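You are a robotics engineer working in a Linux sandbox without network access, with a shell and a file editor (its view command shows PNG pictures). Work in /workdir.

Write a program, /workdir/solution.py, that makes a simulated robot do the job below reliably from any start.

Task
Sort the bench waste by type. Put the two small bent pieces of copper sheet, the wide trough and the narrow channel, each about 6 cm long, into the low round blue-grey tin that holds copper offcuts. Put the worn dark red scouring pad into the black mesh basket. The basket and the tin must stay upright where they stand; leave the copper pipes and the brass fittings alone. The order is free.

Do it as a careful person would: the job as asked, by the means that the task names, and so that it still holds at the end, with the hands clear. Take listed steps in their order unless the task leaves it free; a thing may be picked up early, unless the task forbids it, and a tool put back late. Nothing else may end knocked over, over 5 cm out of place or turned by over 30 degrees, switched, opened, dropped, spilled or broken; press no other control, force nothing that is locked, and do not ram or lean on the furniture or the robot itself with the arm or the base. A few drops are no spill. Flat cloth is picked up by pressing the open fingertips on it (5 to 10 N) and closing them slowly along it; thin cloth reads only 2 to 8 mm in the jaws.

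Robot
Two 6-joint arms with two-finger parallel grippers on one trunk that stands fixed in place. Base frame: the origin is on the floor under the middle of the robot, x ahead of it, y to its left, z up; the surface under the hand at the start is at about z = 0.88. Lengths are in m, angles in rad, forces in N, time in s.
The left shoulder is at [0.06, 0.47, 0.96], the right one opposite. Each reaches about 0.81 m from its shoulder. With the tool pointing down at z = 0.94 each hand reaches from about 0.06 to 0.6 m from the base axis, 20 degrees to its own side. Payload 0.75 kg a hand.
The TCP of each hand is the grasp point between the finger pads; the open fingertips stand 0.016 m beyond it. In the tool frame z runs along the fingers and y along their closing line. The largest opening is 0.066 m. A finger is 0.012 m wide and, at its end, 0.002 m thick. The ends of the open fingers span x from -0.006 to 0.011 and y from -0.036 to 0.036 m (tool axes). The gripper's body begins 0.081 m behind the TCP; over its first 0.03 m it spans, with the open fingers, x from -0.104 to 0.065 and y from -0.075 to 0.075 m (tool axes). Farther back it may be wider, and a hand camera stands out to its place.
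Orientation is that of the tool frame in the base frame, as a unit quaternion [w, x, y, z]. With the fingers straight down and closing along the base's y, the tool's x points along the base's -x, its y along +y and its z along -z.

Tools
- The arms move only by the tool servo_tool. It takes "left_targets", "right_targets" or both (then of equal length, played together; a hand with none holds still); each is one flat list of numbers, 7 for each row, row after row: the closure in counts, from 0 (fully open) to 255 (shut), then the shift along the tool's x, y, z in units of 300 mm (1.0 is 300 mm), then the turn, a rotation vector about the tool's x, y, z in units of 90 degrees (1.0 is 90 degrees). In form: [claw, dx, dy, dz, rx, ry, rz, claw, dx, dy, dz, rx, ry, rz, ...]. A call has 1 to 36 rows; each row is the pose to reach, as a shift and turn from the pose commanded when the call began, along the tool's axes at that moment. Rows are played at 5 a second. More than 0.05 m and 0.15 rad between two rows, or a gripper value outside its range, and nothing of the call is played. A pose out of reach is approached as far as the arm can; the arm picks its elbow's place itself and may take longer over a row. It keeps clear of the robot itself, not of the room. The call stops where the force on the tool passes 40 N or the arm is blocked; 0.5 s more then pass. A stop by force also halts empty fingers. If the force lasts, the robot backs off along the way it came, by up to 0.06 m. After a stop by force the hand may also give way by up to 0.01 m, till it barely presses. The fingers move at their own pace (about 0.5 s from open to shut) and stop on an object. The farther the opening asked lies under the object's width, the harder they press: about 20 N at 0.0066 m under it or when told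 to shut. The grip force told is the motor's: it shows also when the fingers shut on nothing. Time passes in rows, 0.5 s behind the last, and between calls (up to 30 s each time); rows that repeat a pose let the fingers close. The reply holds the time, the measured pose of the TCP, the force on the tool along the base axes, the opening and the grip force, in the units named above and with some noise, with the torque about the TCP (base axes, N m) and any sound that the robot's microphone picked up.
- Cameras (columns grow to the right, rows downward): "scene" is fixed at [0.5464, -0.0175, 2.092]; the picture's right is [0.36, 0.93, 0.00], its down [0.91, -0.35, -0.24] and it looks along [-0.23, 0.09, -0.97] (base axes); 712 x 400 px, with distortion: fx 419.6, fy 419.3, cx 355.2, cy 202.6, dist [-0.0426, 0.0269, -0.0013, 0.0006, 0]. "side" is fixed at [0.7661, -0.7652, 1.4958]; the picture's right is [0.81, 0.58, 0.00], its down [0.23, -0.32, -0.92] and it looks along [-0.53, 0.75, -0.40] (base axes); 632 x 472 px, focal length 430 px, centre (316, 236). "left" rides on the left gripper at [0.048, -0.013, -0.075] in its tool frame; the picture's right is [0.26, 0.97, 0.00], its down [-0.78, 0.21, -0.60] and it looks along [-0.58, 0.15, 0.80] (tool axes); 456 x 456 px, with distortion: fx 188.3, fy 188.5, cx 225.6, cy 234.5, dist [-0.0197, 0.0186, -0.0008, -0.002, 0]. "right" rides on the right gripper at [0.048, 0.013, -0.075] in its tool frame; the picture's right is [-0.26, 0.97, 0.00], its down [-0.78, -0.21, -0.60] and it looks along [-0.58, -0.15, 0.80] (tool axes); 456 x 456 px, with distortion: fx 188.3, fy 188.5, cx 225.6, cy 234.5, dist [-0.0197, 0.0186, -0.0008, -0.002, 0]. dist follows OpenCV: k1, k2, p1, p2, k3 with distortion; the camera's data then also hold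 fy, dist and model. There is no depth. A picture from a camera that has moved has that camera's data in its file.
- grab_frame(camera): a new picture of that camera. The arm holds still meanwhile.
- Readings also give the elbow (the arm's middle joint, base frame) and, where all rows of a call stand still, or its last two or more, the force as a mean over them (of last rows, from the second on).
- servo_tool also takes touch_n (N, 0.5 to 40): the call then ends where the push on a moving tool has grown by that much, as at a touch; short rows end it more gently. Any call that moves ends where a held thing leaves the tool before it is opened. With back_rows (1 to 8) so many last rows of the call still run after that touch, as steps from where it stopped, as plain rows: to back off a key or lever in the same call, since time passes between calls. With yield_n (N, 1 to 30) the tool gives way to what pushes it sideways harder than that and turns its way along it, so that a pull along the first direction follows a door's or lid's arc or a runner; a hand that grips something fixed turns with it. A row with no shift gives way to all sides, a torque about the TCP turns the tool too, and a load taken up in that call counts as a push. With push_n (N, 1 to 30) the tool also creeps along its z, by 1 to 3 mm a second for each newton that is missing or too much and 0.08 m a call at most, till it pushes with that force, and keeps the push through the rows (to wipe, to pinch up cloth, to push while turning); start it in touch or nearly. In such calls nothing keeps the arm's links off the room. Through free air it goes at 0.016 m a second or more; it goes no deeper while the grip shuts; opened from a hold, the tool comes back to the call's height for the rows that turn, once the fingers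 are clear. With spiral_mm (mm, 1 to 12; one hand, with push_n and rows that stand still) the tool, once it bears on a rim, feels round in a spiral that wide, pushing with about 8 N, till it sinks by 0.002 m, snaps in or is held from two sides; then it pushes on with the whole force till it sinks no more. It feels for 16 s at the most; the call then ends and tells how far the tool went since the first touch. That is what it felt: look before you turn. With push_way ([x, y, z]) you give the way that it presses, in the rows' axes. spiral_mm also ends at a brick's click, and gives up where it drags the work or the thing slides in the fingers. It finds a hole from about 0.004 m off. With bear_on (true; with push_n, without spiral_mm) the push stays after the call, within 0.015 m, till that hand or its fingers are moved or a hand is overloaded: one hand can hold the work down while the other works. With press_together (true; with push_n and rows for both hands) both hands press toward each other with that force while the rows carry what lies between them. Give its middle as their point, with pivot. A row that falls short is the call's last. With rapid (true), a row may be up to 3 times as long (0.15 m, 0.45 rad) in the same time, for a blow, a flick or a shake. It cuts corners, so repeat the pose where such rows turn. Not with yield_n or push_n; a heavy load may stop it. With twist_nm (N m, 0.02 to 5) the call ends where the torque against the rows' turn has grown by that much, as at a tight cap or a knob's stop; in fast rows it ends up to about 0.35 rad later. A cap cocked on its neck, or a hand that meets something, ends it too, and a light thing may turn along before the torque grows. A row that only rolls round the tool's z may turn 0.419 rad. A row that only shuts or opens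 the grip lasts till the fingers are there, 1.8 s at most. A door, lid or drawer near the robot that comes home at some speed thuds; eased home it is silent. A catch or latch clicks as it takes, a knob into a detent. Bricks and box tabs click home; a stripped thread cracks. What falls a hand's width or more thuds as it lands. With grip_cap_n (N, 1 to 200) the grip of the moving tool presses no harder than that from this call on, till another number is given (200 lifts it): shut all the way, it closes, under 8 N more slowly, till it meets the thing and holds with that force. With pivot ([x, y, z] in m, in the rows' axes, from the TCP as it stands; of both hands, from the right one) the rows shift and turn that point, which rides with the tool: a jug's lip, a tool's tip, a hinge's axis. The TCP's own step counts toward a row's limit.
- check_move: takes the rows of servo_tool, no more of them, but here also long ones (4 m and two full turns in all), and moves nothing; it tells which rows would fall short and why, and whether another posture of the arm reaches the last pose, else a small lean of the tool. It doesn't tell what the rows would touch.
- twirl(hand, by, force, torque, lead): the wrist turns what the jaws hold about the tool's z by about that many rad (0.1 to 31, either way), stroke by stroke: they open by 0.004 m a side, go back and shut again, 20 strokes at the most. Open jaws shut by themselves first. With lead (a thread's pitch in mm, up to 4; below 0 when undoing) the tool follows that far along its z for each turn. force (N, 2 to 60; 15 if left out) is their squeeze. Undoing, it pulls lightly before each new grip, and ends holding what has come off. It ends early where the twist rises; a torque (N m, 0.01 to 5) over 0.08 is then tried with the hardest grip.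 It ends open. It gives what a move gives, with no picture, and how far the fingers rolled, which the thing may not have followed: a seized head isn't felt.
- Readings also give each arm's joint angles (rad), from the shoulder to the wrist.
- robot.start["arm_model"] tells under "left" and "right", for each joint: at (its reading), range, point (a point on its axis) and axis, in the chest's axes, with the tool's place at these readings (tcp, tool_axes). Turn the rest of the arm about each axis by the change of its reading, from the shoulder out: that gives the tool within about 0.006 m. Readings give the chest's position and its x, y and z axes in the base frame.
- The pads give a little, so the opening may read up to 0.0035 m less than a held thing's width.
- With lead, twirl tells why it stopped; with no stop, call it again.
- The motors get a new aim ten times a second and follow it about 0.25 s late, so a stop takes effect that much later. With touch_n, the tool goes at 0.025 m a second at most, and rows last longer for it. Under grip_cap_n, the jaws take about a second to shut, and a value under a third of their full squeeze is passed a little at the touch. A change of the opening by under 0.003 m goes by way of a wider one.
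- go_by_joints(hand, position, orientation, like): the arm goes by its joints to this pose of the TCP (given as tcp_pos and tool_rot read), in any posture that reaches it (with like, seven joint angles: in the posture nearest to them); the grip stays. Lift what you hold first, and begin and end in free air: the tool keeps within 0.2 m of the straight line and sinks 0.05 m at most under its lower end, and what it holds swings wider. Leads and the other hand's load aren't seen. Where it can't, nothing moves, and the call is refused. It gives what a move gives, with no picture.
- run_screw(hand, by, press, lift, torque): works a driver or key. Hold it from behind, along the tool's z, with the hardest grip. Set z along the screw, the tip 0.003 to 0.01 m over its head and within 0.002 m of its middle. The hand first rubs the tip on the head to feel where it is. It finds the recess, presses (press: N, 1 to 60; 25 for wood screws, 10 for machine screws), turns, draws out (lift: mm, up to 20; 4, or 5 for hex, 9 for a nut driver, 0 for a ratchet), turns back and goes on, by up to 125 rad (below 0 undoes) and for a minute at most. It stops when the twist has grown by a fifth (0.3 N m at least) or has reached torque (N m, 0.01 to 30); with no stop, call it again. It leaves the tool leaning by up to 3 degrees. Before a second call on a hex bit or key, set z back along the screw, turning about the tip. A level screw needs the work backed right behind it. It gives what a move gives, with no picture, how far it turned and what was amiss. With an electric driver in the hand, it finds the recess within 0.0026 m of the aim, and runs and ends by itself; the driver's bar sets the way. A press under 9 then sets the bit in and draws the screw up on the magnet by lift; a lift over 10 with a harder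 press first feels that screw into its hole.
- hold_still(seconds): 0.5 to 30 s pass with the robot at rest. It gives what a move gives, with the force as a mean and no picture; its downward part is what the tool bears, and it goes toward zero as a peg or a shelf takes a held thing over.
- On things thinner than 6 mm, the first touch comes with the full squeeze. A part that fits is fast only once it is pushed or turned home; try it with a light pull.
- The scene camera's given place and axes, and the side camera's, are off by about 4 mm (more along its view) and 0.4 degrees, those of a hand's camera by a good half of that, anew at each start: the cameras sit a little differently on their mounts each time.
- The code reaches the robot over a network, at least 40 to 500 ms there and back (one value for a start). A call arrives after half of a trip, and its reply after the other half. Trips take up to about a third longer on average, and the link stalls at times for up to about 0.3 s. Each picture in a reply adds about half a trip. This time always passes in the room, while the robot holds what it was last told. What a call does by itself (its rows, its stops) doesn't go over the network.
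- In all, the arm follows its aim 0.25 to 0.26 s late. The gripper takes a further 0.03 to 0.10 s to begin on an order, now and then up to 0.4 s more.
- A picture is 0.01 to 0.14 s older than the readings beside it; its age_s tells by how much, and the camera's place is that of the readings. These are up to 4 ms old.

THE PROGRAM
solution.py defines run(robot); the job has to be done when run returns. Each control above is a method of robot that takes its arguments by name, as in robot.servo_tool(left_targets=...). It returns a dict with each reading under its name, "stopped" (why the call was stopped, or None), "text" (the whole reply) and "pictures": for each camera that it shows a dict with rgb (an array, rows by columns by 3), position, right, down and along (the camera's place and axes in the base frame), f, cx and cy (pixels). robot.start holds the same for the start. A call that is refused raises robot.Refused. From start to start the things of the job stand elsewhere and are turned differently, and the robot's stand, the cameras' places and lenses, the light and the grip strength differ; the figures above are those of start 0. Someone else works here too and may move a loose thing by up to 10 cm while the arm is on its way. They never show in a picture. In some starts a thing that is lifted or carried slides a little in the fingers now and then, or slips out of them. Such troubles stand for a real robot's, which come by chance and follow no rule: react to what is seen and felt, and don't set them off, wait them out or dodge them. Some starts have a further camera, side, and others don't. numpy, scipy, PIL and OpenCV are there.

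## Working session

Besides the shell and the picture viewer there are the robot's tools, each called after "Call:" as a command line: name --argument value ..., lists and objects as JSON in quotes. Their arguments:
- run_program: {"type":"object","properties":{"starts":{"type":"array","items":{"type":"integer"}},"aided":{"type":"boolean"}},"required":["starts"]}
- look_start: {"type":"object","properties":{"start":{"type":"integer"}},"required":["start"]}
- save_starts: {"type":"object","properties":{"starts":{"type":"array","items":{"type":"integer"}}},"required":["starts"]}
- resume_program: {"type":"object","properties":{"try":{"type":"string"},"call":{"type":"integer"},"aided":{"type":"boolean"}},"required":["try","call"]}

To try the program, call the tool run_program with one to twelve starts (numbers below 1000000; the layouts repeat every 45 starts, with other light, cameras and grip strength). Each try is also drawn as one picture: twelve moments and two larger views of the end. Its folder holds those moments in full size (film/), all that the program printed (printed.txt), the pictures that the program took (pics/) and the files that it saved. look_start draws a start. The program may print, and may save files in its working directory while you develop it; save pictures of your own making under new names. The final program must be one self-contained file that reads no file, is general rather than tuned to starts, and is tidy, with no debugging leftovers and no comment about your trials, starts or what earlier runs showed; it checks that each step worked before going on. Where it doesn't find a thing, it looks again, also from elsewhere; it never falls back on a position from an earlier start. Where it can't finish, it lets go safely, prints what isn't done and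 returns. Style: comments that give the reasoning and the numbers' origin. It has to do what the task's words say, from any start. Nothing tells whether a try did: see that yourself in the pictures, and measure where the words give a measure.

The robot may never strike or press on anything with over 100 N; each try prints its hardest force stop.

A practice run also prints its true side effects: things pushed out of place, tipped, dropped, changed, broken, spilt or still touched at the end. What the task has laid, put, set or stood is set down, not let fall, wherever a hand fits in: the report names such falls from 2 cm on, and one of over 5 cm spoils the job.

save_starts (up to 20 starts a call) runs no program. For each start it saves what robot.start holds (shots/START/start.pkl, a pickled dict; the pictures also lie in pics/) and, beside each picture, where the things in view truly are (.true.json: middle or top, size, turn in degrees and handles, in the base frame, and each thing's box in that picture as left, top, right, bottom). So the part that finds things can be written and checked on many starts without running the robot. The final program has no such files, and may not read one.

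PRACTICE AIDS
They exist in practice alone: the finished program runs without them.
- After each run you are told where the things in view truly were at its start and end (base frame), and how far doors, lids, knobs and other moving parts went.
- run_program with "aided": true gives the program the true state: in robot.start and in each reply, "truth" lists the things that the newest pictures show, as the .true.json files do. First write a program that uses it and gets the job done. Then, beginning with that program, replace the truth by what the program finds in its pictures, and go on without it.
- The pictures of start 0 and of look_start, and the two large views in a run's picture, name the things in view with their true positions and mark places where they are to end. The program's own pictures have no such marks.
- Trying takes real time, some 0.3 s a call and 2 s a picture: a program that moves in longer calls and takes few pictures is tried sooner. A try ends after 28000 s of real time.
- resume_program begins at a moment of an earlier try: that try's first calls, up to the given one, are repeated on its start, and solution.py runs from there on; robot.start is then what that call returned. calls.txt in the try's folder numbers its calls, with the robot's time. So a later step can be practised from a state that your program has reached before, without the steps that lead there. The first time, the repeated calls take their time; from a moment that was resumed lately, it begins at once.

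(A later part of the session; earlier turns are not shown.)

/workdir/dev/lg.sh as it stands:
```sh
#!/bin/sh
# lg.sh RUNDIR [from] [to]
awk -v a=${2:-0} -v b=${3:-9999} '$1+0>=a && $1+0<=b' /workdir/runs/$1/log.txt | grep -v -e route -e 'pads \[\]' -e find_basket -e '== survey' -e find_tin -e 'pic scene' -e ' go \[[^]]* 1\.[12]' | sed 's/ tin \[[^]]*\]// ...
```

```bash
cd /workdir; sed -n 900,1334p dev/main.py
```

```text
    def go(self, knots, **how):
        """Follows through free air, where a stop by force is a joint's friction: it goes on."""
        for _ in range(3):
            try:
                return self.follow(knots, **how)
            except Stopped as stop:
                if "force" not in str(stop):
                    raise
            while len(knots) > 1 and effort(self.q, knots[1]) < effort(knots[0], knots[1]):
                knots = knots[1:]
        self.follow(knots, **how)

    def lift_to(self, height):
        if self.tip[2] < height - 0.015:
            self.go([raised(self.hand, self.q, height - self.tip[2])], step=0.02)

    def land(self, lowest):
        """Dips by 4 mm at a time till the fingertips stall or are down to that height.

        The force reading is too full of friction to tell a light touch. A joint can stick for
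        one dip and then jump, so a stall must last for two.
        """
        aims, heights = [self.aim], [self.tip[2]]
        for count in range(int(np.ceil((self.tip[2] - lowest) / 0.004)) + 3):
            if heights[-1] < lowest + 0.002:
                return
            aims.append(raised(self.hand, aims[-1], -0.004))
            self.send(aims[-1:], [self.opening])
            heights.append(self.tip[2])
            if count > 1 and heights[-3] - heights[-1] < 0.0015:
                return self.send([aims[-3]], [self.opening])  # takes the pressure off again

    def ease_up(self, height):
        """Rises by a few millimetres, feeling for the aim at which the shoulder breaks free."""
        goal, aim = self.tip[2] + height, self.aim.copy()
        aim[1] = self.q[1] + self.leads(self.q)[0][1]
        for shortfall in np.arange(0.008, -0.016, -0.002):
            self.send([raised(self.hand, aim, -shortfall)], [self.opening])
            if self.tip[2] > goal:
                return

    def jaws(self, opening, rows=1):
        """Opens or shuts in so many steps. Shutting on a thing that shifts can stop the call."""
        for _ in range(3):
            try:
                openings = [*np.linspace(self.gap, opening, rows + 1)[1:], opening]
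                return self.send([self.aim] * len(openings), openings)
            except Stopped:
                rows = 1
        raise Setback("the jaws do not move")

    def scoop(self):
        """Shuts the jaws on a flat piece while 5 N hold the fingertips down on the bench.

        The channel's walls flare toward the bench, and it squirts out unless it is held at their
        very foot. But the hand leans a few degrees, so it lands on one finger, and that rises as
        the jaws shut. They pause just short of the channel, for only then does the push go deeper.
        """
        openings = [*np.linspace(self.gap, 0.022, 5)[1:], *[0.022] * 4, 0.015, 0.008, 0, 0]
        try:
            self.send([self.aim] * len(openings), openings, press=5)
        except Stopped:
            self.jaws(0.0)
        self.aim = self.q.copy()

    def bunch(self, side):
        """Pins the pad with 7 N under one finger while the one on that side sweeps it up.

        The hand shifts by half the jaws' travel, so that the pinning finger stands still.
        """
        openings = np.clip(np.linspace(1.4, -0.15, 20), 0, 1) * FULL_GAP
        tip, tool = tip_at(self.hand, self.aim), tool_pose(self.hand, self.aim)[1]
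        closed = FULL_GAP - np.maximum(openings, SIZES["pad"][2])
        tips = tip - side * closed[:, None] / 2 * tool[:, 1]
        try:
            self.send(posture(self.hand, tips, tool), openings, press=7)
        except Stopped:
            self.jaws(0.0)
        self.aim = self.q.copy()


# --------------------------------------------------------------------------------- the job

SURE, LIKELY = 0.62, 0.35  # from overhead the things score 0.7 to 0.9, pipes and tools under 0.55
HOVER, LOW_HOVER = 0.085, 0.035
ROUNDS = 30  # three things, each with a slide and a grip, five times over


class Job:
    def __init__(self, robot):
        self.robot = robot
        self.arms = {hand: Arm(robot, hand) for hand in SHOULDERS}
        self.room = None
        self.pieces_in_tin = 0
        self.piece_lifted = False  # since the last survey
        self.pad_in_basket = False
        self.other_copper = 0.0  # overhead map of pipes and the like, once the pieces are known
        self.ruled_out = []      # places where a closer look found nothing of the job
        self.tried = []          # postures in which a hand has come down
        self.misses = 0          # grips since a thing was last delivered
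        self.turns = dict.fromkeys(SIZES, 0)

    def picture(self, camera):
        return self.robot.grab_frame(camera=camera)["pictures"][camera]

    def watch_basket(self):
        """The basket is the one thing the arms could knock over, and someone may move it."""
        moved = False
        for _ in range(5):
            basket, _ = find_basket(self.picture("scene"), self.room.basket)
            if apart(basket, self.room.basket) < 0.012:
                break
            self.room.basket, moved = basket, True
            self.robot.hold_still(seconds=1.0)  # it may still be on its way
        if moved:
            raise Setback("the basket has been moved")

    def travel(self, arm, goal, opening=None, load=None):
        """Goes by a clear route, with a look at the basket before each stretch that passes it."""
        gap = max(arm.gap, opening or 0)
        route = plan_route(self.room, arm.hand, arm.q, goal, gap, load)
        path = np.array(subdivide(arm.hand, [arm.q, *route], 0.025 if load == "pad" else 0.035))
        near = apart(np.array(links(arm.hand, path)[:3]), self.room.basket).min(0) < 0.3
        stretches = 1 + len(path) // 14 if near.any() else 1
        for part in np.array_split(np.arange(len(path)), stretches):
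            if near[part].any() and len(path) > 4:
                self.watch_basket()
            arm.go(list(path[part]), step=0.04, opening=opening)

    def park(self, arm):
        if effort(arm.q, parked(arm.hand)) > 0.1:
            arm.lift_to(BENCH + 0.07)
            self.travel(arm, parked(arm.hand), opening=0.03)

    def pictures(self):
        """The overhead picture, then others for as long as something is missing."""
        yield self.picture("scene")
        if "side" in self.robot.start["pictures"]:
            yield self.picture("side")
        for hand, arm in self.arms.items():
            for outward in (-0.4, -0.9):  # parked, the hands are above everything
                arm.go([parked(hand, outward)])
                picture = arm.look()
                arm.go([parked(hand)])
                yield picture

    def survey(self):
        """Finds basket and tin, and the things that still lie on the bench."""
        room = None
        for picture in self.pictures():
            room = room or Room(picture, self.tried)
            if room.basket is None:
                basket, score = find_basket(picture)
                room.basket = basket if score > 0.35 else None
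            if room.tin is None:
                tin, score = find_tin(picture)
                room.tin = tin if score > 0.55 else None
            if room.basket is None or room.tin is None:
                continue
            if self.piece_lifted and room.tin_differs(self.room):
                self.pieces_in_tin += 1
            self.piece_lifted = False
            if self.spot(room, picture):
                break
        if room.basket is None or room.tin is None:
            raise Setback("the basket or the tin cannot be found")
        self.room = room

    def spot(self, room, picture):
        """Adds the things in this picture to the room; tells whether all are accounted for."""
        overhead = picture is room.picture
        view = whole_bench(picture, BENCH + 0.006)
        in_basket = apart(view.points, room.basket) < BASKET_FOOT
        self.pad_in_basket |= bool((view.red * in_basket).sum() * view.step ** 2 > 0.0015)
        reach = np.min([apart(view.points, shoulder) for shoulder in SHOULDERS.values()], 0)
        allowed = (view.seen & ~in_basket & (apart(view.points, room.tin) > TIN_RADIUS + 0.005)
                   & (room.at(room.inland, view.points) > 0) & (reach < 0.8))
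        for place in self.ruled_out:
            allowed &= apart(view.points, place) > 0.03
        if overhead:  # so a piece that has slipped shows even among the pipes
            view.copper *= 1 - self.other_copper
            view.foreign *= 1 - self.other_copper
        pieces = view.pieces(allowed, view.foreign)
        mapped = np.any(self.other_copper)
        if overhead and not mapped and pieces[1].score > SURE:
            aside = np.all([piece.beyond(view.points) > 0.01 for piece in pieces], 0)
            self.other_copper = np.float32(view.blur(view.copper, 0.002) > 0.12) * aside

        complete = True
        for names, found, missing in ((["pad"], view.pads(allowed), 1 - self.pad_in_basket),
                                      (PIECES, pieces, 2 - self.pieces_in_tin)):
            known = [thing for thing in room.things if thing.name in names]
            for thing in found:
                new = overhead or all(apart(thing.centre, other.centre) > 0.06 for other in known)
                needed = (LIKELY if overhead and len(known) < missing else SURE)
                if new and len(known) < len(names) and thing.score > needed:
                    known.append(thing)
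                    # The other cameras look aslant, so what they find counts as unconfirmed,
                    # whereas copper that was not on the map can only be a piece.
                    trust = 1.0 if mapped and thing.name in PIECES else thing.score
                    room.things.append(replace(thing, score=trust if overhead else LIKELY))
            complete &= len(known) >= missing
        return complete

    def sight(self, picture, thing):
        """The thing as the hand's camera has it, which is what counts for the fingers."""
        pad = thing.name == "pad"
        view = View(picture, thing.centre + SIZES[thing.name][2] / 2 * UP, 0.16, 0.0015)
        # Seen aslant a pipe can pass for a piece, so one that has moved far is sought from above.
        allowed = ((apart(view.points, thing.centre) < (0.12 if pad else 0.04)) & view.seen
                   & (apart(view.points, self.room.tin) > TIN_RADIUS))
        for match in view.pads(allowed) if pad else view.pieces(allowed, view.copper)[:1]:
            # From close by the pieces score over 0.7 and a coil of pipe up to 0.6.
            if match.score > (0.45 if thing.score > SURE or pad else 0.66):
                return replace(match, score=max(match.score, thing.score),
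                               neighbours=None if pad else view.neighbours(match))
        if thing.score < SURE:
            self.ruled_out.append(thing.centre)
        raise Setback(f"no {thing.name} where it was seen")

    def close_look(self, picture, arm, thing, touch):
        """From just above, the view is so flat that it tells left from right best."""
        if thing.name == "pad":
            behind_outer_finger = arm.tip + arm.tool @ [0.05, touch.side * FULL_GAP / 2, 0]
            seen = near_corner(picture, thing, behind_outer_finger)
        else:
            seen = self.sight(picture, thing)
        shift, across = seen.centre - thing.centre, arm.tool[:, 1] * [1, 1, 0]
        if np.linalg.norm(shift) > MOVED:
            return seen
        return replace(thing, centre=thing.centre + (shift + (shift @ across) * across) / 2)

    def come_down(self, thing, touch):
        """Closes in on a thing by sight, planning anew at each look, and lands the fingertips."""
        arm, surveyed, low = self.arms[touch.hand], thing, False
        for _ in range(6):
            self.travel(arm, raised(arm.hand, touch.q, LOW_HOVER) if low
                        else overlooking(arm.hand, touch.q, HOVER), opening=max(touch.gap, 0.045))
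            picture = arm.look()
            earlier = touch
            try:
                seen = (self.close_look(picture, arm, thing, touch) if low
                        else self.sight(picture, thing))
                touch = plan_touch(self.room.as_seen(surveyed, seen), seen, earlier)
                if np.isinf(touch.cost):
                    raise Setback(f"the {thing.name} lies out of reach")
            except Setback:
                self.tried.append(earlier.q)
                raise
            thing, error = seen, apart(seen.centre, thing.centre)
            settled = effort(touch.q, earlier.q) < 0.2 and error < MOVED
            # A fingertip cannot miss the pad's top, so sliding it needs no close look.
            if settled and (low or (thing.name == "pad" and touch.way is not None)):
                break
            low = settled
        else:
            raise Setback(f"the {thing.name} cannot be made out")
        self.tried.append(touch.q)
        self.land(arm, touch, 0.028)
        if thing.name in PIECES and touch.way is None:
            # A stretched arm sags up to 0.01 m more than it reads. If the bench is met early, the
            # camera was that much lower, and the piece is nearer than it seemed.
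            tip = tip_at(arm.hand, touch.q)
            sightline = np.asarray(picture["position"]) - thing.centre
            shift = sightline * (arm.tip[2] - tip[2]) / sightline[2]
            corrected = posture(arm.hand, tip + shift, tool_pose(arm.hand, touch.q)[1])
            if np.hypot(*shift[:2]) > 0.006 and np.isfinite(corrected).all():
                touch = replace(touch, q=corrected)
                self.land(arm, touch, 0.02)
        return arm, thing, touch

    @staticmethod
    def land(arm, touch, height):
        """The bench is known to 5 mm and the arm arrives within 7 mm; the rest is felt."""
        arm.go([raised(arm.hand, touch.q, height), raised(arm.hand, touch.q, 0.013)],
               step=0.012, opening=touch.gap)
        arm.land(tip_at(arm.hand, touch.q)[2] - 0.012)

    def grip_piece(self, arm):
        """Shuts the jaws on a piece that lies between the fingertips.

        Held by its two edges, the trough rolls out of the jaws. Lifted a little, one finger
        passes over its flat side and the upturned side is pinched, which holds. Upside down it
        has no such side, so every third try does without.
        """
        arm.scoop()
        for _ in range(2):
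            if arm.gap > 0.02 and self.misses % 3:
                arm.jaws(arm.gap + 0.008)
                arm.ease_up(0.002)
                arm.jaws(0.0, rows=4)

    def holds(self, arm):
        """The pad's edge and the trough's side can read under 1 mm; then the camera tells."""
        return arm.gap > 0.004 or in_hand(arm.look(), arm.tip, arm.tool)[0]

    def carry(self, arm, thing, touch):
        pad = thing.name == "pad"
        self.misses += 1
        if pad:
            arm.bunch(touch.side)
        else:
            self.grip_piece(arm)
        for attempt in range(4):
            try:
                arm.lift_to(BENCH + (0.11 if pad else 0.075))
                # Bunched, the pad reads 4 to 8 mm. With less it hangs by its edge alone, which
                # is risked only on every third try.
                loose = pad and attempt == 0 and arm.gap < 0.0035 and self.misses % 3
                if loose or not self.holds(arm):
                    break
                if pad:
                    self.put_in_basket(arm)
                else:
                    self.piece_lifted = True
                    self.put_in_tin(arm, np.arcsin(-tool_pose(arm.hand, touch.q)[1][2, 0]))
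                self.misses = 0
                return
            except Setback as setback:
                print(f"Carrying the {thing.name}: {setback}.")
        # In case something is in the jaws after all, they open only back down at the bench.
        self.travel(arm, raised(arm.hand, touch.q, 0.11 if pad else HOVER), load=thing.name)
        arm.go([raised(arm.hand, touch.q, 0.022 if pad else 0.013)], step=0.015)
        arm.jaws(touch.gap, rows=2)
        raise Setback(f"the {thing.name} was not delivered")

    def over_tin(self, arm):
        """Brings the hand upright over the tin; gives the hand's picture and the tool's axes."""
        room, hand = self.room, arm.hand
        for _ in range(4):
            tools = tool_axes(bearing(hand, room.tin) + np.radians(np.arange(-150, 151, 30)), 0.0)
            # 0.015 m past the middle, the fingers hide less of the rim from the camera.
            tips = room.tin + (TIN_TOP - BENCH + 0.045) * UP - 0.015 * tools[..., 0]
            q = posture(hand, tips, tools)
            cost = room.strain(hand, q, 0.02) + 0.1 * np.nan_to_num(effort(q, arm.q))
            if cost.min() > 1.5:
                raise Setback("the tin is out of reach")
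            self.travel(arm, q[np.argmin(cost)], load="piece")
            picture = arm.look()
            tin, score = tin_below(picture, room.tin, arm.tip)
            if score < 0.45:
                break
            room.tin, error = tin, apart(tin, room.tin)
            if error < MOVED:
                return picture, tools[np.argmin(cost)]
        raise Setback("the tin is not where it was")

    def put_in_tin(self, arm, tilt):
        """Only upright do the fingers fit in; a piece gripped with a tilt now slopes that much."""
        picture, tool = self.over_tin(arm)
        held, aside = in_hand(picture, arm.tip, arm.tool)
        pinched = arm.gap < 0.004
        if pinched and not held:
            raise Setback("it has slipped out")
        # Pinched by its side, the trough reaches 0.01 m under the fingertips, and to one side.
        hang = SIZES["trough"][0] / 2 * abs(np.sin(tilt)) + (0.01 if pinched else 0.002)
        goal = self.room.tin - pinched * np.clip(0.9 * aside, -0.012, 0.012) * tool[:, 1]
        # A sloping piece settles toward its upper end, which is not to come to rest on the rim.
        goal -= 0.01 * np.sin(tilt) * tool[:, 0]
        goal[2] = OFFCUT_TOP + 0.003 + hang
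        # From 0.015 m above that it feels its way, since the other piece may lie there.
        heights = np.append(np.arange(arm.tip[2] - goal[2] - 0.005, 0.02, -0.012), 0.015)
        try:
            arm.go(list(posture(arm.hand, goal + heights[:, None] * UP, tool)), step=0.012)
            arm.land(goal[2])
        except Stopped:
            if arm.tip[2] > TIN_TOP + hang:
                raise
        arm.jaws(arm.gap + 0.012, rows=2)
        arm.go(list(posture(arm.hand, arm.tip + np.array([[0.02], [0.04], [0.07]]) * UP, arm.tool)),
               step=0.015)

    def put_in_basket(self, arm):
        descent = plan_descent(self.room, arm.hand)
        self.travel(arm, descent[0], load="pad")
        self.watch_basket()
        try:
            arm.go(list(descent[1:]), step=0.02)
            arm.jaws(0.025, rows=2)
        finally:
            arm.go(list(descent[np.argmin(effort(descent, arm.q))::-1]), step=0.03)

    def advance(self):
        """Moves the first thing that can be moved; tells whether there was one.

        After four turns a thing lets the others go first.
        """
        for thing in sorted(self.room.things, key=lambda thing: self.turns[thing.name] // 4):
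            self.turns[thing.name] += 1
            self.room.focus(thing)
            touch = plan_touch(self.room, thing)
            if np.isfinite(touch.cost):
                arm, thing, touch = self.come_down(thing, touch)
                if touch.way is None:
                    self.carry(arm, thing, touch)
                else:
                    arm.follow(list(touch.way[1:] + arm.q - touch.q), step=0.006, press=2)
                return True
            if thing.score < SURE:  # a doubtful find must not end the search for the real thing
                self.ruled_out.append(thing.centre)
                return True
        return False

    def work(self):
        # The open fingers may start astride the basket's rim, so they first go straight up.
        for arm in self.arms.values():
            arm.go([posture(arm.hand, arm.tip + 0.045 * UP, arm.tool), parked(arm.hand)])
        for rounds_left in range(ROUNDS, -1, -1):
            try:
                for arm in self.arms.values():
                    self.park(arm)
                self.survey()
                if not rounds_left or not self.advance():
                    return
            except Setback as setback:
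                print(f"Looking again: {setback}.")

    def report(self):
        lying = [thing.name for thing in self.room.things] if self.room else []
        undone = [f"the {name} still lies on the bench" for name in lying]
        if not self.pad_in_basket and "pad" not in lying:
            undone.append("the pad is seen neither in the basket nor on the bench")
        if self.pieces_in_tin + sum(name in PIECES for name in lying) < len(PIECES):
            undone.append("a copper piece is seen neither in the tin nor on the bench")
        print("Not done: " + "; ".join(undone) + "." if undone else "All sorted.")


def run(robot):
    job = Job(robot)
    try:
        job.work()
    except Setback as setback:
        print(f"Giving up: {setback}.")
    job.report()
```

```bash
cd /workdir; ls runs/054_start292; cat runs/054_start292/printed.txt | head -20; sh dev/lg.sh 054_start292 | grep -n -i -E "basket" | head -30
```

```text
calls.txt
film
film.png
log.txt
pics
printed.txt
solution.py
All sorted.
18: 29.7 == put_in_basket
```

Call:
run_program --starts '[294,295,296,297,298,299,300,301,302,303,304]' --aided true

```text
start 294: the program ran to its end; ended at 234 s after 135 calls; force stops 0; side effects: none; picture: runs/055_start294/film.png
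truly, at the start (base frame, m): copper trough middle [0.505, -0.017, 0.884], turned -156.0 degrees; scrap tin middle [0.344, -0.368, 0.903], turned -78.0 degrees; copper channel middle [0.549, -0.102, 0.884], turned 110.0 degrees; scouring pad middle [0.315, -0.148, 0.886]; waste paper basket middle [0.433, 0.188, 1.025], turned -102.0 degrees; wire brush middle [0.26, 0.52, 0.9], turned -88.0 degrees; pipe offcut middle [0.328, -0.372, 0.887], turned -78.0 degrees; pipe offcut middle [0.345, -0.368, 0.887], turned -78.0 degrees; pipe offcut middle [0.361, -0.365, 0.887], turned -78.0 degrees; copper boiler plate middle [0.499, 0.46, 0.883], turned -90.0 degrees; union nut on the gauge pipe middle [0.483, -0.306, 0.886], turned -89.0 degrees; union nut on the bent pipe middle [0.525, -0.364, 0.885], turned -90.0 degrees; steel cab side middle [0.497, 0.63, 0.881], turned -90.0 degrees; pressure gauge middle [0.552, -0.317, 0.89], turned -89.0 degrees; bent copper pipe middle [0.56, -0.383, 0.887], turned -90.0 degrees; thick copper pipe middle [0.544, -0.295, 0.887], turned -90.0 degrees
truly, at the end (base frame, m): copper trough middle [0.346, -0.377, 0.893], turned 170.0 degrees; scrap tin middle [0.344, -0.37, 0.903], turned -77.0 degrees; copper channel middle [0.336, -0.368, 0.895], turned 164.0 degrees; scouring pad middle [0.393, 0.189, 0.89]; waste paper basket middle [0.433, 0.188, 1.025], turned -102.0 degrees; wire brush middle [0.26, 0.52, 0.9], turned -88.0 degrees; vice jaw middle [0.214, 0.85, 0.948], slid to 0.0 (shut 0.0, open 0.08); steel cab side middle [0.497, 0.63, 0.881], turned -90.0 degrees; copper boiler plate middle [0.499, 0.46, 0.883], turned -90.0 degrees; steel parts tray middle [0.54, -0.66, 0.891], turned 0.0 degrees
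truly, parts that move: vice jaw slides from 0 (shut) to 80 (open) mm: 0 at the start, 0 to 0 on the way, 0 at the end; vice screw bar turns from 0 (shut) to 200 (open) degrees: 0 at the start, 0 to 0 on the way, 0 at the end; valve adjuster turns from -180 (shut) to 180 (open) degrees: 0 at the start, 0 to 0 on the way, -0 at the end; timer dial turns from 0 (shut) to 120 (open) degrees: 0 at the start, 0 to 0 on the way, 0 at the end; start button slides from 0 (shut) to 3 (open) mm: -0 at the start, -0 to -0 on the way, -0 at the end; bath lid turns from 0 (shut) to 105 (open) degrees: -0 at the start, -0 to -0 on the way, -0 at the end; valve adjuster turns from -180 (shut) to 180 (open) degrees: 0 at the start, 0 to 0 on the way, 0 at the end; valve adjuster turns from -180 (shut) to 180 (open) degrees: -0 at the start, -0 to -0 on the way, -0 at the end
All sorted.

start 295: the program ran to its end; ended at 351 s after 196 calls; force stops 0; side effects: none; picture: runs/055_start295/film.png
truly, at the start (base frame, m): copper trough middle [0.605, -0.065, 0.884], turned -87.0 degrees; scrap tin middle [0.346, -0.262, 0.903], turned -41.0 degrees; copper channel middle [0.522, -0.041, 0.884], turned -14.0 degrees; scouring pad middle [0.321, -0.11, 0.886]; waste paper basket middle [0.395, 0.21, 1.025], turned 102.0 degrees; wire brush middle [0.31, 0.57, 0.9], turned -88.0 degrees; pipe offcut middle [0.335, -0.275, 0.887], turned -41.0 degrees; pipe offcut middle [0.347, -0.262, 0.887], turned -41.0 degrees; pipe offcut middle [0.358, -0.249, 0.887], turned -41.0 degrees; copper boiler plate middle [0.549, 0.51, 0.883], turned -90.0 degrees; union nut on the bent pipe middle [0.575, -0.314, 0.885], turned -90.0 degrees; steel parts tray middle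 [0.59, -0.61, 0.891], turned 0.0 degrees; steel cab side middle [0.547, 0.68, 0.881], turned -90.0 degrees; pressure gauge middle [0.602, -0.267, 0.89], turned -89.0 degrees; bent copper pipe middle [0.61, -0.333, 0.887], turned -90.0 degrees; timer dial middle [0.671, 0.536, 0.918], turned to 0.0 degrees (shut 0.0, open 120.0)
truly, at the end (base frame, m): copper trough middle [0.345, -0.263, 0.893], turned -22.0 degrees; scrap tin middle [0.346, -0.262, 0.903], turned -41.0 degrees; copper channel middle [0.347, -0.283, 0.895], turned 25.0 degrees; scouring pad middle [0.396, 0.248, 0.89]; waste paper basket middle [0.395, 0.21, 1.025], turned 102.0 degrees; wire brush middle [0.31, 0.57, 0.9], turned -88.0 degrees; vice jaw middle [0.264, 0.9, 0.948], slid to 0.0 (shut 0.0, open 0.08); pen middle [0.35, -0.83, 0.885], turned -85.0 degrees; copper boiler plate middle [0.549, 0.51, 0.883], turned -90.0 degrees
truly, parts that move: timer dial turns from 0 (shut) to 120 (open) degrees: 0 at the start, 0 to 0 on the way, 0 at the end; vice jaw slides from 0 (shut) to 80 (open) mm: 0 at the start, 0 to 0 on the way, 0 at the end; valve adjuster turns from -180 (shut) to 180 (open) degrees: 0 at the start, 0 to 0 on the way, -0 at the end; valve adjuster turns from -180 (shut) to 180 (open) degrees: 0 at the start, 0 to 0 on the way, 0 at the end; valve adjuster turns from -180 (shut) to 180 (open) degrees: -0 at the start, -0 to -0 on the way, -0 at the end; bath lid turns from 0 (shut) to 105 (open) degrees: -0 at the start, -0 to -0 on the way, -0 at the end; valve lever turns from 0 (shut) to 60 (open) degrees: -0 at the start, -0 to -0 on the way, -0 at the end
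Looking again: the pad was not delivered.
Looking again: the pad was not delivered.
All sorted.

start 296: the program ran to its end; ended at 151 s after 99 calls; force stops 0; side effects: none; picture: runs/055_start296/film.png
truly, at the start (base frame, m): copper trough middle [0.484, 0.014, 0.884], turned 34.0 degrees; scrap tin middle [0.362, -0.259, 0.903], turned -94.0 degrees; copper channel middle [0.502, -0.082, 0.884], turned 143.0 degrees; scouring pad middle [0.358, 0.03, 0.886]; waste paper basket middle [0.402, 0.277, 1.025], turned -17.0 degrees; wire brush middle [0.26, 0.62, 0.9], turned -88.0 degrees; pipe offcut middle [0.346, -0.258, 0.887], turned -94.0 degrees; pipe offcut middle [0.362, -0.259, 0.887], turned -94.0 degrees; copper boiler plate middle [0.499, 0.56, 0.883], turned -90.0 degrees; pipe offcut middle [0.379, -0.261, 0.887], turned -94.0 degrees; steel parts tray middle [0.54, -0.56, 0.891], turned 0.0 degrees; pen middle [0.3, -0.78, 0.885], turned -85.0 degrees; union nut on the bent pipe middle [0.525, -0.264, 0.885], turned -90.0 degrees; index card middle [0.385, -0.765, 0.88], turned -87.0 degrees; timer dial middle [0.621, 0.586, 0.918], turned to 0.0 degrees (shut 0.0, open 120.0); union nut on the gauge pipe middle [0.483, -0.206, 0.886], turned -89.0 degrees
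truly, at the end (base frame, m): copper trough middle [0.361, -0.264, 0.894], turned -3.0 degrees; scrap tin middle [0.362, -0.259, 0.903], turned -94.0 degrees; copper channel middle [0.36, -0.256, 0.903], turned 163.0 degrees; scouring pad middle [0.371, 0.307, 0.89]; waste paper basket middle [0.402, 0.277, 1.025], turned -17.0 degrees; wire brush middle [0.26, 0.62, 0.9], turned -88.0 degrees; pen middle [0.3, -0.78, 0.885], turned -85.0 degrees; copper boiler plate middle [0.499, 0.56, 0.883], turned -90.0 degrees; index card middle [0.385, -0.765, 0.88], turned -87.0 degrees; pump lever middle [0.584, -0.78, 1.033], turned to -0.0 degrees (shut 0.0, open 30.0); steel parts tray middle [0.54, -0.56, 0.891], turned 0.0 degrees; steel cab side middle [0.497, 0.73, 0.881], turned -90.0 degrees
truly, parts that move: timer dial turns from 0 (shut) to 120 (open) degrees: 0 at the start, 0 to 0 on the way, 0 at the end; pump lever turns from 0 (shut) to 30 (open) degrees: -0 at the start, -0 to -0 on the way, -0 at the end; valve adjuster turns from -180 (shut) to 180 (open) degrees: 0 at the start, 0 to 0 on the way, -0 at the end; valve adjuster turns from -180 (shut) to 180 (open) degrees: 0 at the start, 0 to 0 on the way, 0 at the end; valve adjuster turns from -180 (shut) to 180 (open) degrees: -0 at the start, -0 to -0 on the way, -0 at the end; valve lever turns from 0 (shut) to 60 (open) degrees: -0 at the start, -0 to -0 on the way, -0 at the end
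All sorted.

start 297: the program ran to its end; ended at 175 s after 88 calls; force stops 0; side effects: none; picture: runs/055_start297/film.png
truly, at the start (base frame, m): copper trough middle [0.513, -0.1, 0.884], turned 157.0 degrees; scrap tin middle [0.292, -0.388, 0.903], turned 135.0 degrees; copper channel middle [0.467, -0.19, 0.884], turned 145.0 degrees; scouring pad middle [0.272, -0.197, 0.886]; waste paper basket middle [0.318, 0.108, 1.025], turned -168.0 degrees; wire brush middle [0.26, 0.42, 0.9], turned -88.0 degrees; pipe offcut middle [0.279, -0.4, 0.887], turned 135.0 degrees; pipe offcut middle [0.291, -0.388, 0.887], turned 135.0 degrees; pipe offcut middle [0.303, -0.376, 0.887], turned 135.0 degrees; union nut on the gauge pipe middle [0.483, -0.406, 0.886], turned -89.0 degrees; steel cab side middle [0.497, 0.53, 0.881], turned -90.0 degrees; union nut on the bent pipe middle [0.525, -0.464, 0.885], turned -90.0 degrees; copper boiler plate middle [0.499, 0.36, 0.883], turned -90.0 degrees; vice jaw middle [0.214, 0.75, 0.948], slid to 0.0 (shut 0.0, open 0.08); pressure gauge middle [0.552, -0.417, 0.89], turned -89.0 degrees; thick copper pipe middle [0.544, -0.395, 0.887], turned -90.0 degrees
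truly, at the end (base frame, m): copper trough middle [0.284, -0.386, 0.898], turned 137.0 degrees; scrap tin middle [0.292, -0.388, 0.903], turned 135.0 degrees; copper channel middle [0.284, -0.395, 0.892], turned 176.0 degrees; scouring pad middle [0.3, 0.12, 0.89]; waste paper basket middle [0.318, 0.108, 1.025], turned -168.0 degrees; vice jaw middle [0.214, 0.75, 0.948], slid to 0.0 (shut 0.0, open 0.08); wire brush middle [0.26, 0.42, 0.9], turned -88.0 degrees; vice screw bar middle [0.135, 0.75, 0.926], turned to 0.0 degrees (shut 0.0, open 200.0); steel cab side middle [0.497, 0.53, 0.881], turned -90.0 degrees
truly, parts that move: vice jaw slides from 0 (shut) to 80 (open) mm: 0 at the start, 0 to 0 on the way, 0 at the end; vice screw bar turns from 0 (shut) to 200 (open) degrees: 0 at the start, 0 to 0 on the way, 0 at the end; bath lid turns from 0 (shut) to 105 (open) degrees: -0 at the start, -0 to -0 on the way, -0 at the end; valve adjuster turns from -180 (shut) to 180 (open) degrees: 0 at the start, 0 to 0 on the way, -0 at the end; timer dial turns from 0 (shut) to 120 (open) degrees: 0 at the start, 0 to 0 on the way, 0 at the end; start button slides from 0 (shut) to 3 (open) mm: -0 at the start, -0 to -0 on the way, -0 at the end; valve adjuster turns from -180 (shut) to 180 (open) degrees: 0 at the start, 0 to 0 on the way, 0 at the end; valve adjuster turns from -180 (shut) to 180 (open) degrees: -0 at the start, -0 to -0 on the way, -0 at the end
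All sorted.

start 298: the program ran to its end; ended at 306 s after 149 calls; force stops 0; side effects: none; picture: runs/055_start298/film.png
truly, at the start (base frame, m): copper trough middle [0.527, 0.114, 0.884], turned -118.0 degrees; scrap tin middle [0.372, -0.189, 0.903], turned 13.0 degrees; copper channel middle [0.477, 0.026, 0.884], turned 115.0 degrees; scouring pad middle [0.272, 0.062, 0.886]; waste paper basket middle [0.346, 0.331, 1.025], turned -103.0 degrees; pen middle [0.3, -0.68, 0.885], turned -85.0 degrees; index card middle [0.385, -0.665, 0.88], turned -87.0 degrees; steel parts tray middle [0.54, -0.46, 0.891], turned 0.0 degrees; pump lever middle [0.584, -0.68, 1.033], turned to -0.0 degrees (shut 0.0, open 30.0); pipe offcut middle [0.376, -0.205, 0.887], turned 13.0 degrees; blanking plug middle [0.595, -0.585, 0.916], turned -90.0 degrees; copper boiler plate middle [0.499, 0.66, 0.883], turned -90.0 degrees; pipe offcut middle [0.372, -0.188, 0.887], turned 13.0 degrees; wire brush middle [0.26, 0.72, 0.9], turned -88.0 degrees; pipe offcut middle [0.368, -0.172, 0.887], turned 13.0 degrees; rubber stamp middle [0.37, -0.8, 0.919], turned -80.0 degrees
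truly, at the end (base frame, m): copper trough middle [0.382, -0.185, 0.895], turned -133.0 degrees; scrap tin middle [0.372, -0.189, 0.903], turned 14.0 degrees; copper channel middle [0.369, -0.187, 0.894], turned 95.0 degrees; scouring pad middle [0.308, 0.372, 0.89]; waste paper basket middle [0.346, 0.331, 1.025], turned -103.0 degrees; wire brush middle [0.26, 0.72, 0.9], turned -88.0 degrees; pen middle [0.3, -0.68, 0.885], turned -85.0 degrees; index card middle [0.385, -0.665, 0.88], turned -87.0 degrees; pump lever middle [0.584, -0.68, 1.033], turned to -0.0 degrees (shut 0.0, open 30.0); rubber stamp middle [0.37, -0.8, 0.919], turned -80.0 degrees; copper boiler plate middle [0.499, 0.66, 0.883], turned -90.0 degrees; blanking plug middle [0.595, -0.585, 0.916], turned -90.0 degrees
truly, parts that move: pump lever turns from 0 (shut) to 30 (open) degrees: -0 at the start, -0 to -0 on the way, -0 at the end; valve adjuster turns from -180 (shut) to 180 (open) degrees: 0 at the start, 0 to 0 on the way, -0 at the end; valve adjuster turns from -180 (shut) to 180 (open) degrees: 0 at the start, 0 to 0 on the way, 0 at the end; valve adjuster turns from -180 (shut) to 180 (open) degrees: -0 at the start, -0 to -0 on the way, -0 at the end; release lever turns from 0 (shut) to 90 (open) degrees: 0 at the start, 0 to 0 on the way, 0 at the end; pump ram slides from -1 (shut) to 20 (open) mm: 0 at the start, 0 to 0 on the way, 0 at the end
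All sorted.

start 299: the program ran to its end; ended at 157 s after 97 calls; force stops 0; side effects: none; picture: runs/055_start299/film.png
truly, at the start (base frame, m): copper trough middle [0.538, 0.018, 0.884], turned 11.0 degrees; scrap tin middle [0.304, -0.227, 0.903], turned -82.0 degrees; copper channel middle [0.533, -0.074, 0.884], turned 53.0 degrees; scouring pad middle [0.278, -0.02, 0.886]; waste paper basket middle [0.434, 0.291, 1.025], turned -76.0 degrees; wire brush middle [0.26, 0.62, 0.9], turned -88.0 degrees; copper boiler plate middle [0.499, 0.56, 0.883], turned -90.0 degrees; pipe offcut middle [0.288, -0.23, 0.887], turned -82.0 degrees; pipe offcut middle [0.305, -0.227, 0.887], turned -82.0 degrees; pipe offcut middle [0.321, -0.225, 0.887], turned -82.0 degrees; steel parts tray middle [0.54, -0.56, 0.891], turned 0.0 degrees; union nut on the bent pipe middle [0.525, -0.264, 0.885], turned -90.0 degrees; pen middle [0.3, -0.78, 0.885], turned -85.0 degrees; index card middle [0.385, -0.765, 0.88], turned -87.0 degrees; timer dial middle [0.621, 0.586, 0.918], turned to 0.0 degrees (shut 0.0, open 120.0); union nut on the gauge pipe middle [0.483, -0.206, 0.886], turned -89.0 degrees
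truly, at the end (base frame, m): copper trough middle [0.299, -0.23, 0.893], turned -14.0 degrees; scrap tin middle [0.304, -0.227, 0.903], turned -82.0 degrees; copper channel middle [0.307, -0.233, 0.895], turned 40.0 degrees; scouring pad middle [0.403, 0.301, 0.89]; waste paper basket middle [0.434, 0.291, 1.025], turned -76.0 degrees; wire brush middle [0.26, 0.62, 0.9], turned -88.0 degrees; pen middle [0.3, -0.78, 0.885], turned -85.0 degrees; copper boiler plate middle [0.499, 0.56, 0.883], turned -90.0 degrees; index card middle [0.385, -0.765, 0.88], turned -87.0 degrees; pump lever middle [0.584, -0.78, 1.033], turned to -0.0 degrees (shut 0.0, open 30.0); steel parts tray middle [0.54, -0.56, 0.891], turned 0.0 degrees; steel cab side middle [0.497, 0.73, 0.881], turned -90.0 degrees
truly, parts that move: timer dial turns from 0 (shut) to 120 (open) degrees: 0 at the start, 0 to 0 on the way, 0 at the end; pump lever turns from 0 (shut) to 30 (open) degrees: -0 at the start, -0 to -0 on the way, -0 at the end; valve adjuster turns from -180 (shut) to 180 (open) degrees: 0 at the start, 0 to 0 on the way, -0 at the end; bath lid turns from 0 (shut) to 105 (open) degrees: -0 at the start, -0 to -0 on the way, -0 at the end; valve adjuster turns from -180 (shut) to 180 (open) degrees: 0 at the start, 0 to 0 on the way, 0 at the end; valve adjuster turns from -180 (shut) to 180 (open) degrees: -0 at the start, -0 to -0 on the way, -0 at the end; valve spindle slides from 0 (shut) to 2 (open) mm: -0 at the start, -0 to -0 on the way, -0 at the end
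All sorted.

start 300: the program ran to its end; ended at 241 s after 154 calls; force stops 0; side effects: none; picture: runs/055_start300/film.png
truly, at the start (base frame, m): copper trough middle [0.549, -0.136, 0.884], turned -104.0 degrees; scrap tin middle [0.431, -0.302, 0.903], turned -93.0 degrees; copper channel middle [0.55, -0.202, 0.884], turned -167.0 degrees; scouring pad middle [0.405, -0.173, 0.886]; waste paper basket middle [0.426, 0.092, 1.025], turned -144.0 degrees; wire brush middle [0.31, 0.47, 0.9], turned -88.0 degrees; pipe offcut middle [0.415, -0.302, 0.887], turned -93.0 degrees; pipe offcut middle [0.431, -0.302, 0.887], turned -93.0 degrees; pipe offcut middle [0.448, -0.303, 0.887], turned -93.0 degrees; copper boiler plate middle [0.549, 0.41, 0.883], turned -90.0 degrees; union nut on the gauge pipe middle [0.533, -0.356, 0.886], turned -89.0 degrees; steel cab side middle [0.547, 0.58, 0.881], turned -90.0 degrees; vice jaw middle [0.264, 0.8, 0.948], slid to 0.0 (shut 0.0, open 0.08); pressure gauge middle [0.602, -0.367, 0.89], turned -89.0 degrees; thick copper pipe middle [0.594, -0.345, 0.887], turned -90.0 degrees; bent copper pipe middle [0.61, -0.433, 0.887], turned -90.0 degrees
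truly, at the end (base frame, m): copper trough middle [0.431, -0.302, 0.901], turned -132.0 degrees; scrap tin middle [0.431, -0.302, 0.903], turned -93.0 degrees; copper channel middle [0.431, -0.305, 0.893], turned -175.0 degrees; scouring pad middle [0.427, 0.132, 0.89]; waste paper basket middle [0.426, 0.092, 1.025], turned -144.0 degrees; vice jaw middle [0.264, 0.8, 0.948], slid to 0.0 (shut 0.0, open 0.08); wire brush middle [0.31, 0.47, 0.9], turned -88.0 degrees; vice screw bar middle [0.185, 0.8, 0.926], turned to 0.0 degrees (shut 0.0, open 200.0)
truly, parts that move: vice jaw slides from 0 (shut) to 80 (open) mm: 0 at the start, 0 to 0 on the way, 0 at the end; vice screw bar turns from 0 (shut) to 200 (open) degrees: 0 at the start, 0 to 0 on the way, 0 at the end; valve adjuster turns from -180 (shut) to 180 (open) degrees: 0 at the start, 0 to 0 on the way, 0 at the end; valve adjuster turns from -180 (shut) to 180 (open) degrees: -0 at the start, -0 to -0 on the way, -0 at the end; valve adjuster turns from -180 (shut) to 180 (open) degrees: 0 at the start, 0 to 0 on the way, -0 at the end; timer dial turns from 0 (shut) to 120 (open) degrees: 0 at the start, 0 to 0 on the way, 0 at the end; start button slides from 0 (shut) to 3 (open) mm: -0 at the start, -0 to -0 on the way, -0 at the end; bath lid turns from 0 (shut) to 105 (open) degrees: -0 at the start, -0 to -0 on the way, -0 at the end
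Carrying the trough: stopped in row 9 (right hand): the held thing left the tool; the commanded pose is now the measured one.
Carrying the trough: it has slipped out.
Looking again: the trough was not delivered.
All sorted.

start 301: the program ran to its end; ended at 210 s after 110 calls; force stops 0; side effects: none; picture: runs/055_start301/film.png
truly, at the start (base frame, m): copper trough middle [0.483, -0.122, 0.884], turned -56.0 degrees; scrap tin middle [0.305, -0.398, 0.903], turned -139.0 degrees; copper channel middle [0.565, -0.177, 0.884], turned 7.0 degrees; scouring pad middle [0.361, -0.211, 0.886]; waste paper basket middle [0.397, 0.181, 1.025], turned 82.0 degrees; wire brush middle [0.26, 0.52, 0.9], turned -88.0 degrees; pipe offcut middle [0.316, -0.411, 0.887], turned -139.0 degrees; pipe offcut middle [0.305, -0.399, 0.887], turned -139.0 degrees; pipe offcut middle [0.294, -0.386, 0.887], turned -139.0 degrees; copper boiler plate middle [0.499, 0.46, 0.883], turned -90.0 degrees; union nut on the bent pipe middle [0.525, -0.364, 0.885], turned -90.0 degrees; steel cab side middle [0.497, 0.63, 0.881], turned -90.0 degrees; pressure gauge middle [0.552, -0.317, 0.89], turned -89.0 degrees; bent copper pipe middle [0.56, -0.383, 0.887], turned -90.0 degrees; thick copper pipe middle [0.544, -0.295, 0.887], turned -90.0 degrees; timer dial middle [0.621, 0.486, 0.918], turned to 0.0 degrees (shut 0.0, open 120.0)
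truly, at the end (base frame, m): copper trough middle [0.306, -0.397, 0.893], turned -38.0 degrees; scrap tin middle [0.305, -0.398, 0.903], turned -139.0 degrees; copper channel middle [0.307, -0.403, 0.895], turned 11.0 degrees; scouring pad middle [0.378, 0.162, 0.89]; waste paper basket middle [0.397, 0.181, 1.025], turned 82.0 degrees; wire brush middle [0.26, 0.52, 0.9], turned -88.0 degrees; vice jaw middle [0.214, 0.85, 0.948], slid to 0.0 (shut 0.0, open 0.08); pipe offcut middle [0.294, -0.386, 0.887], turned -138.0 degrees; steel cab side middle [0.497, 0.63, 0.881], turned -90.0 degrees; copper boiler plate middle [0.499, 0.46, 0.883], turned -90.0 degrees
truly, parts that move: timer dial turns from 0 (shut) to 120 (open) degrees: 0 at the start, 0 to 0 on the way, 0 at the end; vice jaw slides from 0 (shut) to 80 (open) mm: 0 at the start, 0 to 0 on the way, 0 at the end; valve adjuster turns from -180 (shut) to 180 (open) degrees: -0 at the start, -0 to -0 on the way, -0 at the end; valve adjuster turns from -180 (shut) to 180 (open) degrees: 0 at the start, 0 to 0 on the way, 0 at the end; valve adjuster turns from -180 (shut) to 180 (open) degrees: -0 at the start, -0 to -0 on the way, 0 at the end; bath lid turns from 0 (shut) to 105 (open) degrees: -0 at the start, -0 to -0 on the way, -0 at the end
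All sorted.

start 302: the program ran to its end; ended at 194 s after 120 calls; force stops 0; side effects: none; picture: runs/055_start302/film.png
truly, at the start (base frame, m): copper trough middle [0.591, -0.07, 0.884], turned 21.0 degrees; scrap tin middle [0.379, -0.279, 0.903], turned -79.0 degrees; copper channel middle [0.52, -0.12, 0.884], turned -90.0 degrees; scouring pad middle [0.428, -0.091, 0.886]; waste paper basket middle [0.427, 0.158, 1.025], turned 169.0 degrees; wire brush middle [0.31, 0.57, 0.9], turned -88.0 degrees; pipe offcut middle [0.363, -0.283, 0.887], turned -79.0 degrees; pipe offcut middle [0.38, -0.279, 0.887], turned -79.0 degrees; pipe offcut middle [0.396, -0.276, 0.887], turned -79.0 degrees; copper boiler plate middle [0.549, 0.51, 0.883], turned -90.0 degrees; union nut on the bent pipe middle [0.575, -0.314, 0.885], turned -90.0 degrees; union nut on the gauge pipe middle [0.533, -0.256, 0.886], turned -89.0 degrees; steel parts tray middle [0.59, -0.61, 0.891], turned 0.0 degrees; steel cab side middle [0.547, 0.68, 0.881], turned -90.0 degrees; pressure gauge middle [0.602, -0.267, 0.89], turned -89.0 degrees; bent copper pipe middle [0.61, -0.333, 0.887], turned -90.0 degrees
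truly, at the end (base frame, m): copper trough middle [0.378, -0.285, 0.894], turned -20.0 degrees; scrap tin middle [0.379, -0.28, 0.903], turned -79.0 degrees; copper channel middle [0.376, -0.273, 0.896], turned -146.0 degrees; scouring pad middle [0.39, 0.181, 0.89]; waste paper basket middle [0.427, 0.158, 1.025], turned 169.0 degrees; wire brush middle [0.31, 0.57, 0.9], turned -88.0 degrees; vice jaw middle [0.264, 0.9, 0.948], slid to 0.0 (shut 0.0, open 0.08); pen middle [0.35, -0.83, 0.885], turned -85.0 degrees; copper boiler plate middle [0.549, 0.51, 0.883], turned -90.0 degrees
truly, parts that move: vice jaw slides from 0 (shut) to 80 (open) mm: 0 at the start, 0 to 0 on the way, 0 at the end; valve adjuster turns from -180 (shut) to 180 (open) degrees: 0 at the start, 0 to 0 on the way, -0 at the end; valve adjuster turns from -180 (shut) to 180 (open) degrees: 0 at the start, 0 to 0 on the way, 0 at the end; valve adjuster turns from -180 (shut) to 180 (open) degrees: -0 at the start, -0 to -0 on the way, -0 at the end; valve spindle slides from 0 (shut) to 2 (open) mm: -0 at the start, -0 to -0 on the way, -0 at the end; valve lever turns from 0 (shut) to 60 (open) degrees: -0 at the start, -0 to -0 on the way, -0 at the end
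All sorted.

start 303: the program ran to its end; ended at 220 s after 117 calls; force stops 0; side effects: none; picture: runs/055_start303/film.png
truly, at the start (base frame, m): copper trough middle [0.531, -0.001, 0.884], turned -92.0 degrees; scrap tin middle [0.323, -0.295, 0.903], turned -180.0 degrees; copper channel middle [0.539, -0.076, 0.884], turned -151.0 degrees; scouring pad middle [0.332, 0.011, 0.886]; waste paper basket middle [0.425, 0.247, 1.025], turned 86.0 degrees; wire brush middle [0.26, 0.62, 0.9], turned -88.0 degrees; pipe offcut middle [0.323, -0.313, 0.887], turned -180.0 degrees; pipe offcut middle [0.323, -0.296, 0.887], turned -180.0 degrees; pipe offcut middle [0.323, -0.279, 0.887], turned -180.0 degrees; copper boiler plate middle [0.499, 0.56, 0.883], turned -90.0 degrees; steel parts tray middle [0.54, -0.56, 0.891], turned 0.0 degrees; pen middle [0.3, -0.78, 0.885], turned -85.0 degrees; union nut on the bent pipe middle [0.525, -0.264, 0.885], turned -90.0 degrees; index card middle [0.385, -0.765, 0.88], turned -87.0 degrees; timer dial middle [0.621, 0.586, 0.918], turned to 0.0 degrees (shut 0.0, open 120.0); union nut on the gauge pipe middle [0.483, -0.206, 0.886], turned -89.0 degrees
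truly, at the end (base frame, m): copper trough middle [0.326, -0.302, 0.893], turned -69.0 degrees; scrap tin middle [0.323, -0.295, 0.903], turned -180.0 degrees; copper channel middle [0.319, -0.292, 0.897], turned 164.0 degrees; scouring pad middle [0.405, 0.277, 0.89]; waste paper basket middle [0.425, 0.247, 1.025], turned 86.0 degrees; wire brush middle [0.26, 0.62, 0.9], turned -88.0 degrees; pen middle [0.3, -0.78, 0.885], turned -85.0 degrees; copper boiler plate middle [0.499, 0.56, 0.883], turned -90.0 degrees; index card middle [0.385, -0.765, 0.88], turned -87.0 degrees; pump lever middle [0.584, -0.78, 1.033], turned to -0.0 degrees (shut 0.0, open 30.0); steel cab side middle [0.497, 0.73, 0.881], turned -90.0 degrees; steel parts tray middle [0.54, -0.56, 0.891], turned 0.0 degrees
truly, parts that move: timer dial turns from 0 (shut) to 120 (open) degrees: 0 at the start, 0 to 0 on the way, 0 at the end; pump lever turns from 0 (shut) to 30 (open) degrees: -0 at the start, -0 to -0 on the way, -0 at the end; valve adjuster turns from -180 (shut) to 180 (open) degrees: 0 at the start, 0 to 0 on the way, 0 at the end; valve adjuster turns from -180 (shut) to 180 (open) degrees: 0 at the start, 0 to 0 on the way, 0 at the end; valve adjuster turns from -180 (shut) to 180 (open) degrees: -0 at the start, -0 to -0 on the way, -0 at the end; valve lever turns from 0 (shut) to 60 (open) degrees: -0 at the start, -0 to -0 on the way, -0 at the end
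All sorted.

start 304: the program ran to its end; ended at 241 s after 150 calls; force stops 0; side effects: none; picture: runs/055_start304/film.png
truly, at the start (base frame, m): copper trough middle [0.555, -0.015, 0.884], turned -87.0 degrees; scrap tin middle [0.366, -0.294, 0.903], turned 141.0 degrees; copper channel middle [0.48, -0.013, 0.884], turned -113.0 degrees; scouring pad middle [0.368, -0.035, 0.886]; waste paper basket middle [0.393, 0.251, 1.025], turned -155.0 degrees; wire brush middle [0.26, 0.62, 0.9], turned -88.0 degrees; pipe offcut middle [0.355, -0.307, 0.887], turned 141.0 degrees; pipe offcut middle [0.365, -0.294, 0.887], turned 141.0 degrees; pipe offcut middle [0.376, -0.281, 0.887], turned 141.0 degrees; copper boiler plate middle [0.499, 0.56, 0.883], turned -90.0 degrees; steel parts tray middle [0.54, -0.56, 0.891], turned 0.0 degrees; pen middle [0.3, -0.78, 0.885], turned -85.0 degrees; union nut on the bent pipe middle [0.525, -0.264, 0.885], turned -90.0 degrees; index card middle [0.385, -0.765, 0.88], turned -87.0 degrees; timer dial middle [0.621, 0.586, 0.918], turned to 0.0 degrees (shut 0.0, open 120.0); steel cab side middle [0.497, 0.73, 0.881], turned -90.0 degrees
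truly, at the end (base frame, m): copper trough middle [0.369, -0.295, 0.893], turned -30.0 degrees; scrap tin middle [0.366, -0.294, 0.903], turned 141.0 degrees; copper channel middle [0.378, -0.305, 0.895], turned -143.0 degrees; scouring pad middle [0.368, 0.283, 0.89]; waste paper basket middle [0.393, 0.251, 1.025], turned -155.0 degrees; wire brush middle [0.26, 0.62, 0.9], turned -88.0 degrees; pen middle [0.3, -0.78, 0.885], turned -85.0 degrees; copper boiler plate middle [0.499, 0.56, 0.883], turned -90.0 degrees; index card middle [0.385, -0.765, 0.88], turned -87.0 degrees; pump lever middle [0.584, -0.78, 1.033], turned to -0.0 degrees (shut 0.0, open 30.0); steel parts tray middle [0.54, -0.56, 0.891], turned 0.0 degrees; steel cab side middle [0.497, 0.73, 0.881], turned -90.0 degrees
truly, parts that move: timer dial turns from 0 (shut) to 120 (open) degrees: 0 at the start, 0 to 0 on the way, 0 at the end; pump lever turns from 0 (shut) to 30 (open) degrees: -0 at the start, -0 to -0 on the way, -0 at the end; valve adjuster turns from -180 (shut) to 180 (open) degrees: 0 at the start, 0 to 0 on the way, 0 at the end; valve adjuster turns from -180 (shut) to 180 (open) degrees: -0 at the start, -0 to -0 on the way, -0 at the end; valve adjuster turns from -180 (shut) to 180 (open) degrees: 0 at the start, 0 to 0 on the way, -0 at the end; valve lever turns from 0 (shut) to 60 (open) degrees: -0 at the start, -0 to -0 on the way, -0 at the end; valve spindle slides from 0 (shut) to 2 (open) mm: -0 at the start, -0 to -0 on the way, -0 at the end
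Carrying the channel: stopped in row 5 (right hand): the held thing left the tool; the commanded pose is now the measured one.
Looking again: the channel was not delivered.
All sorted.
```

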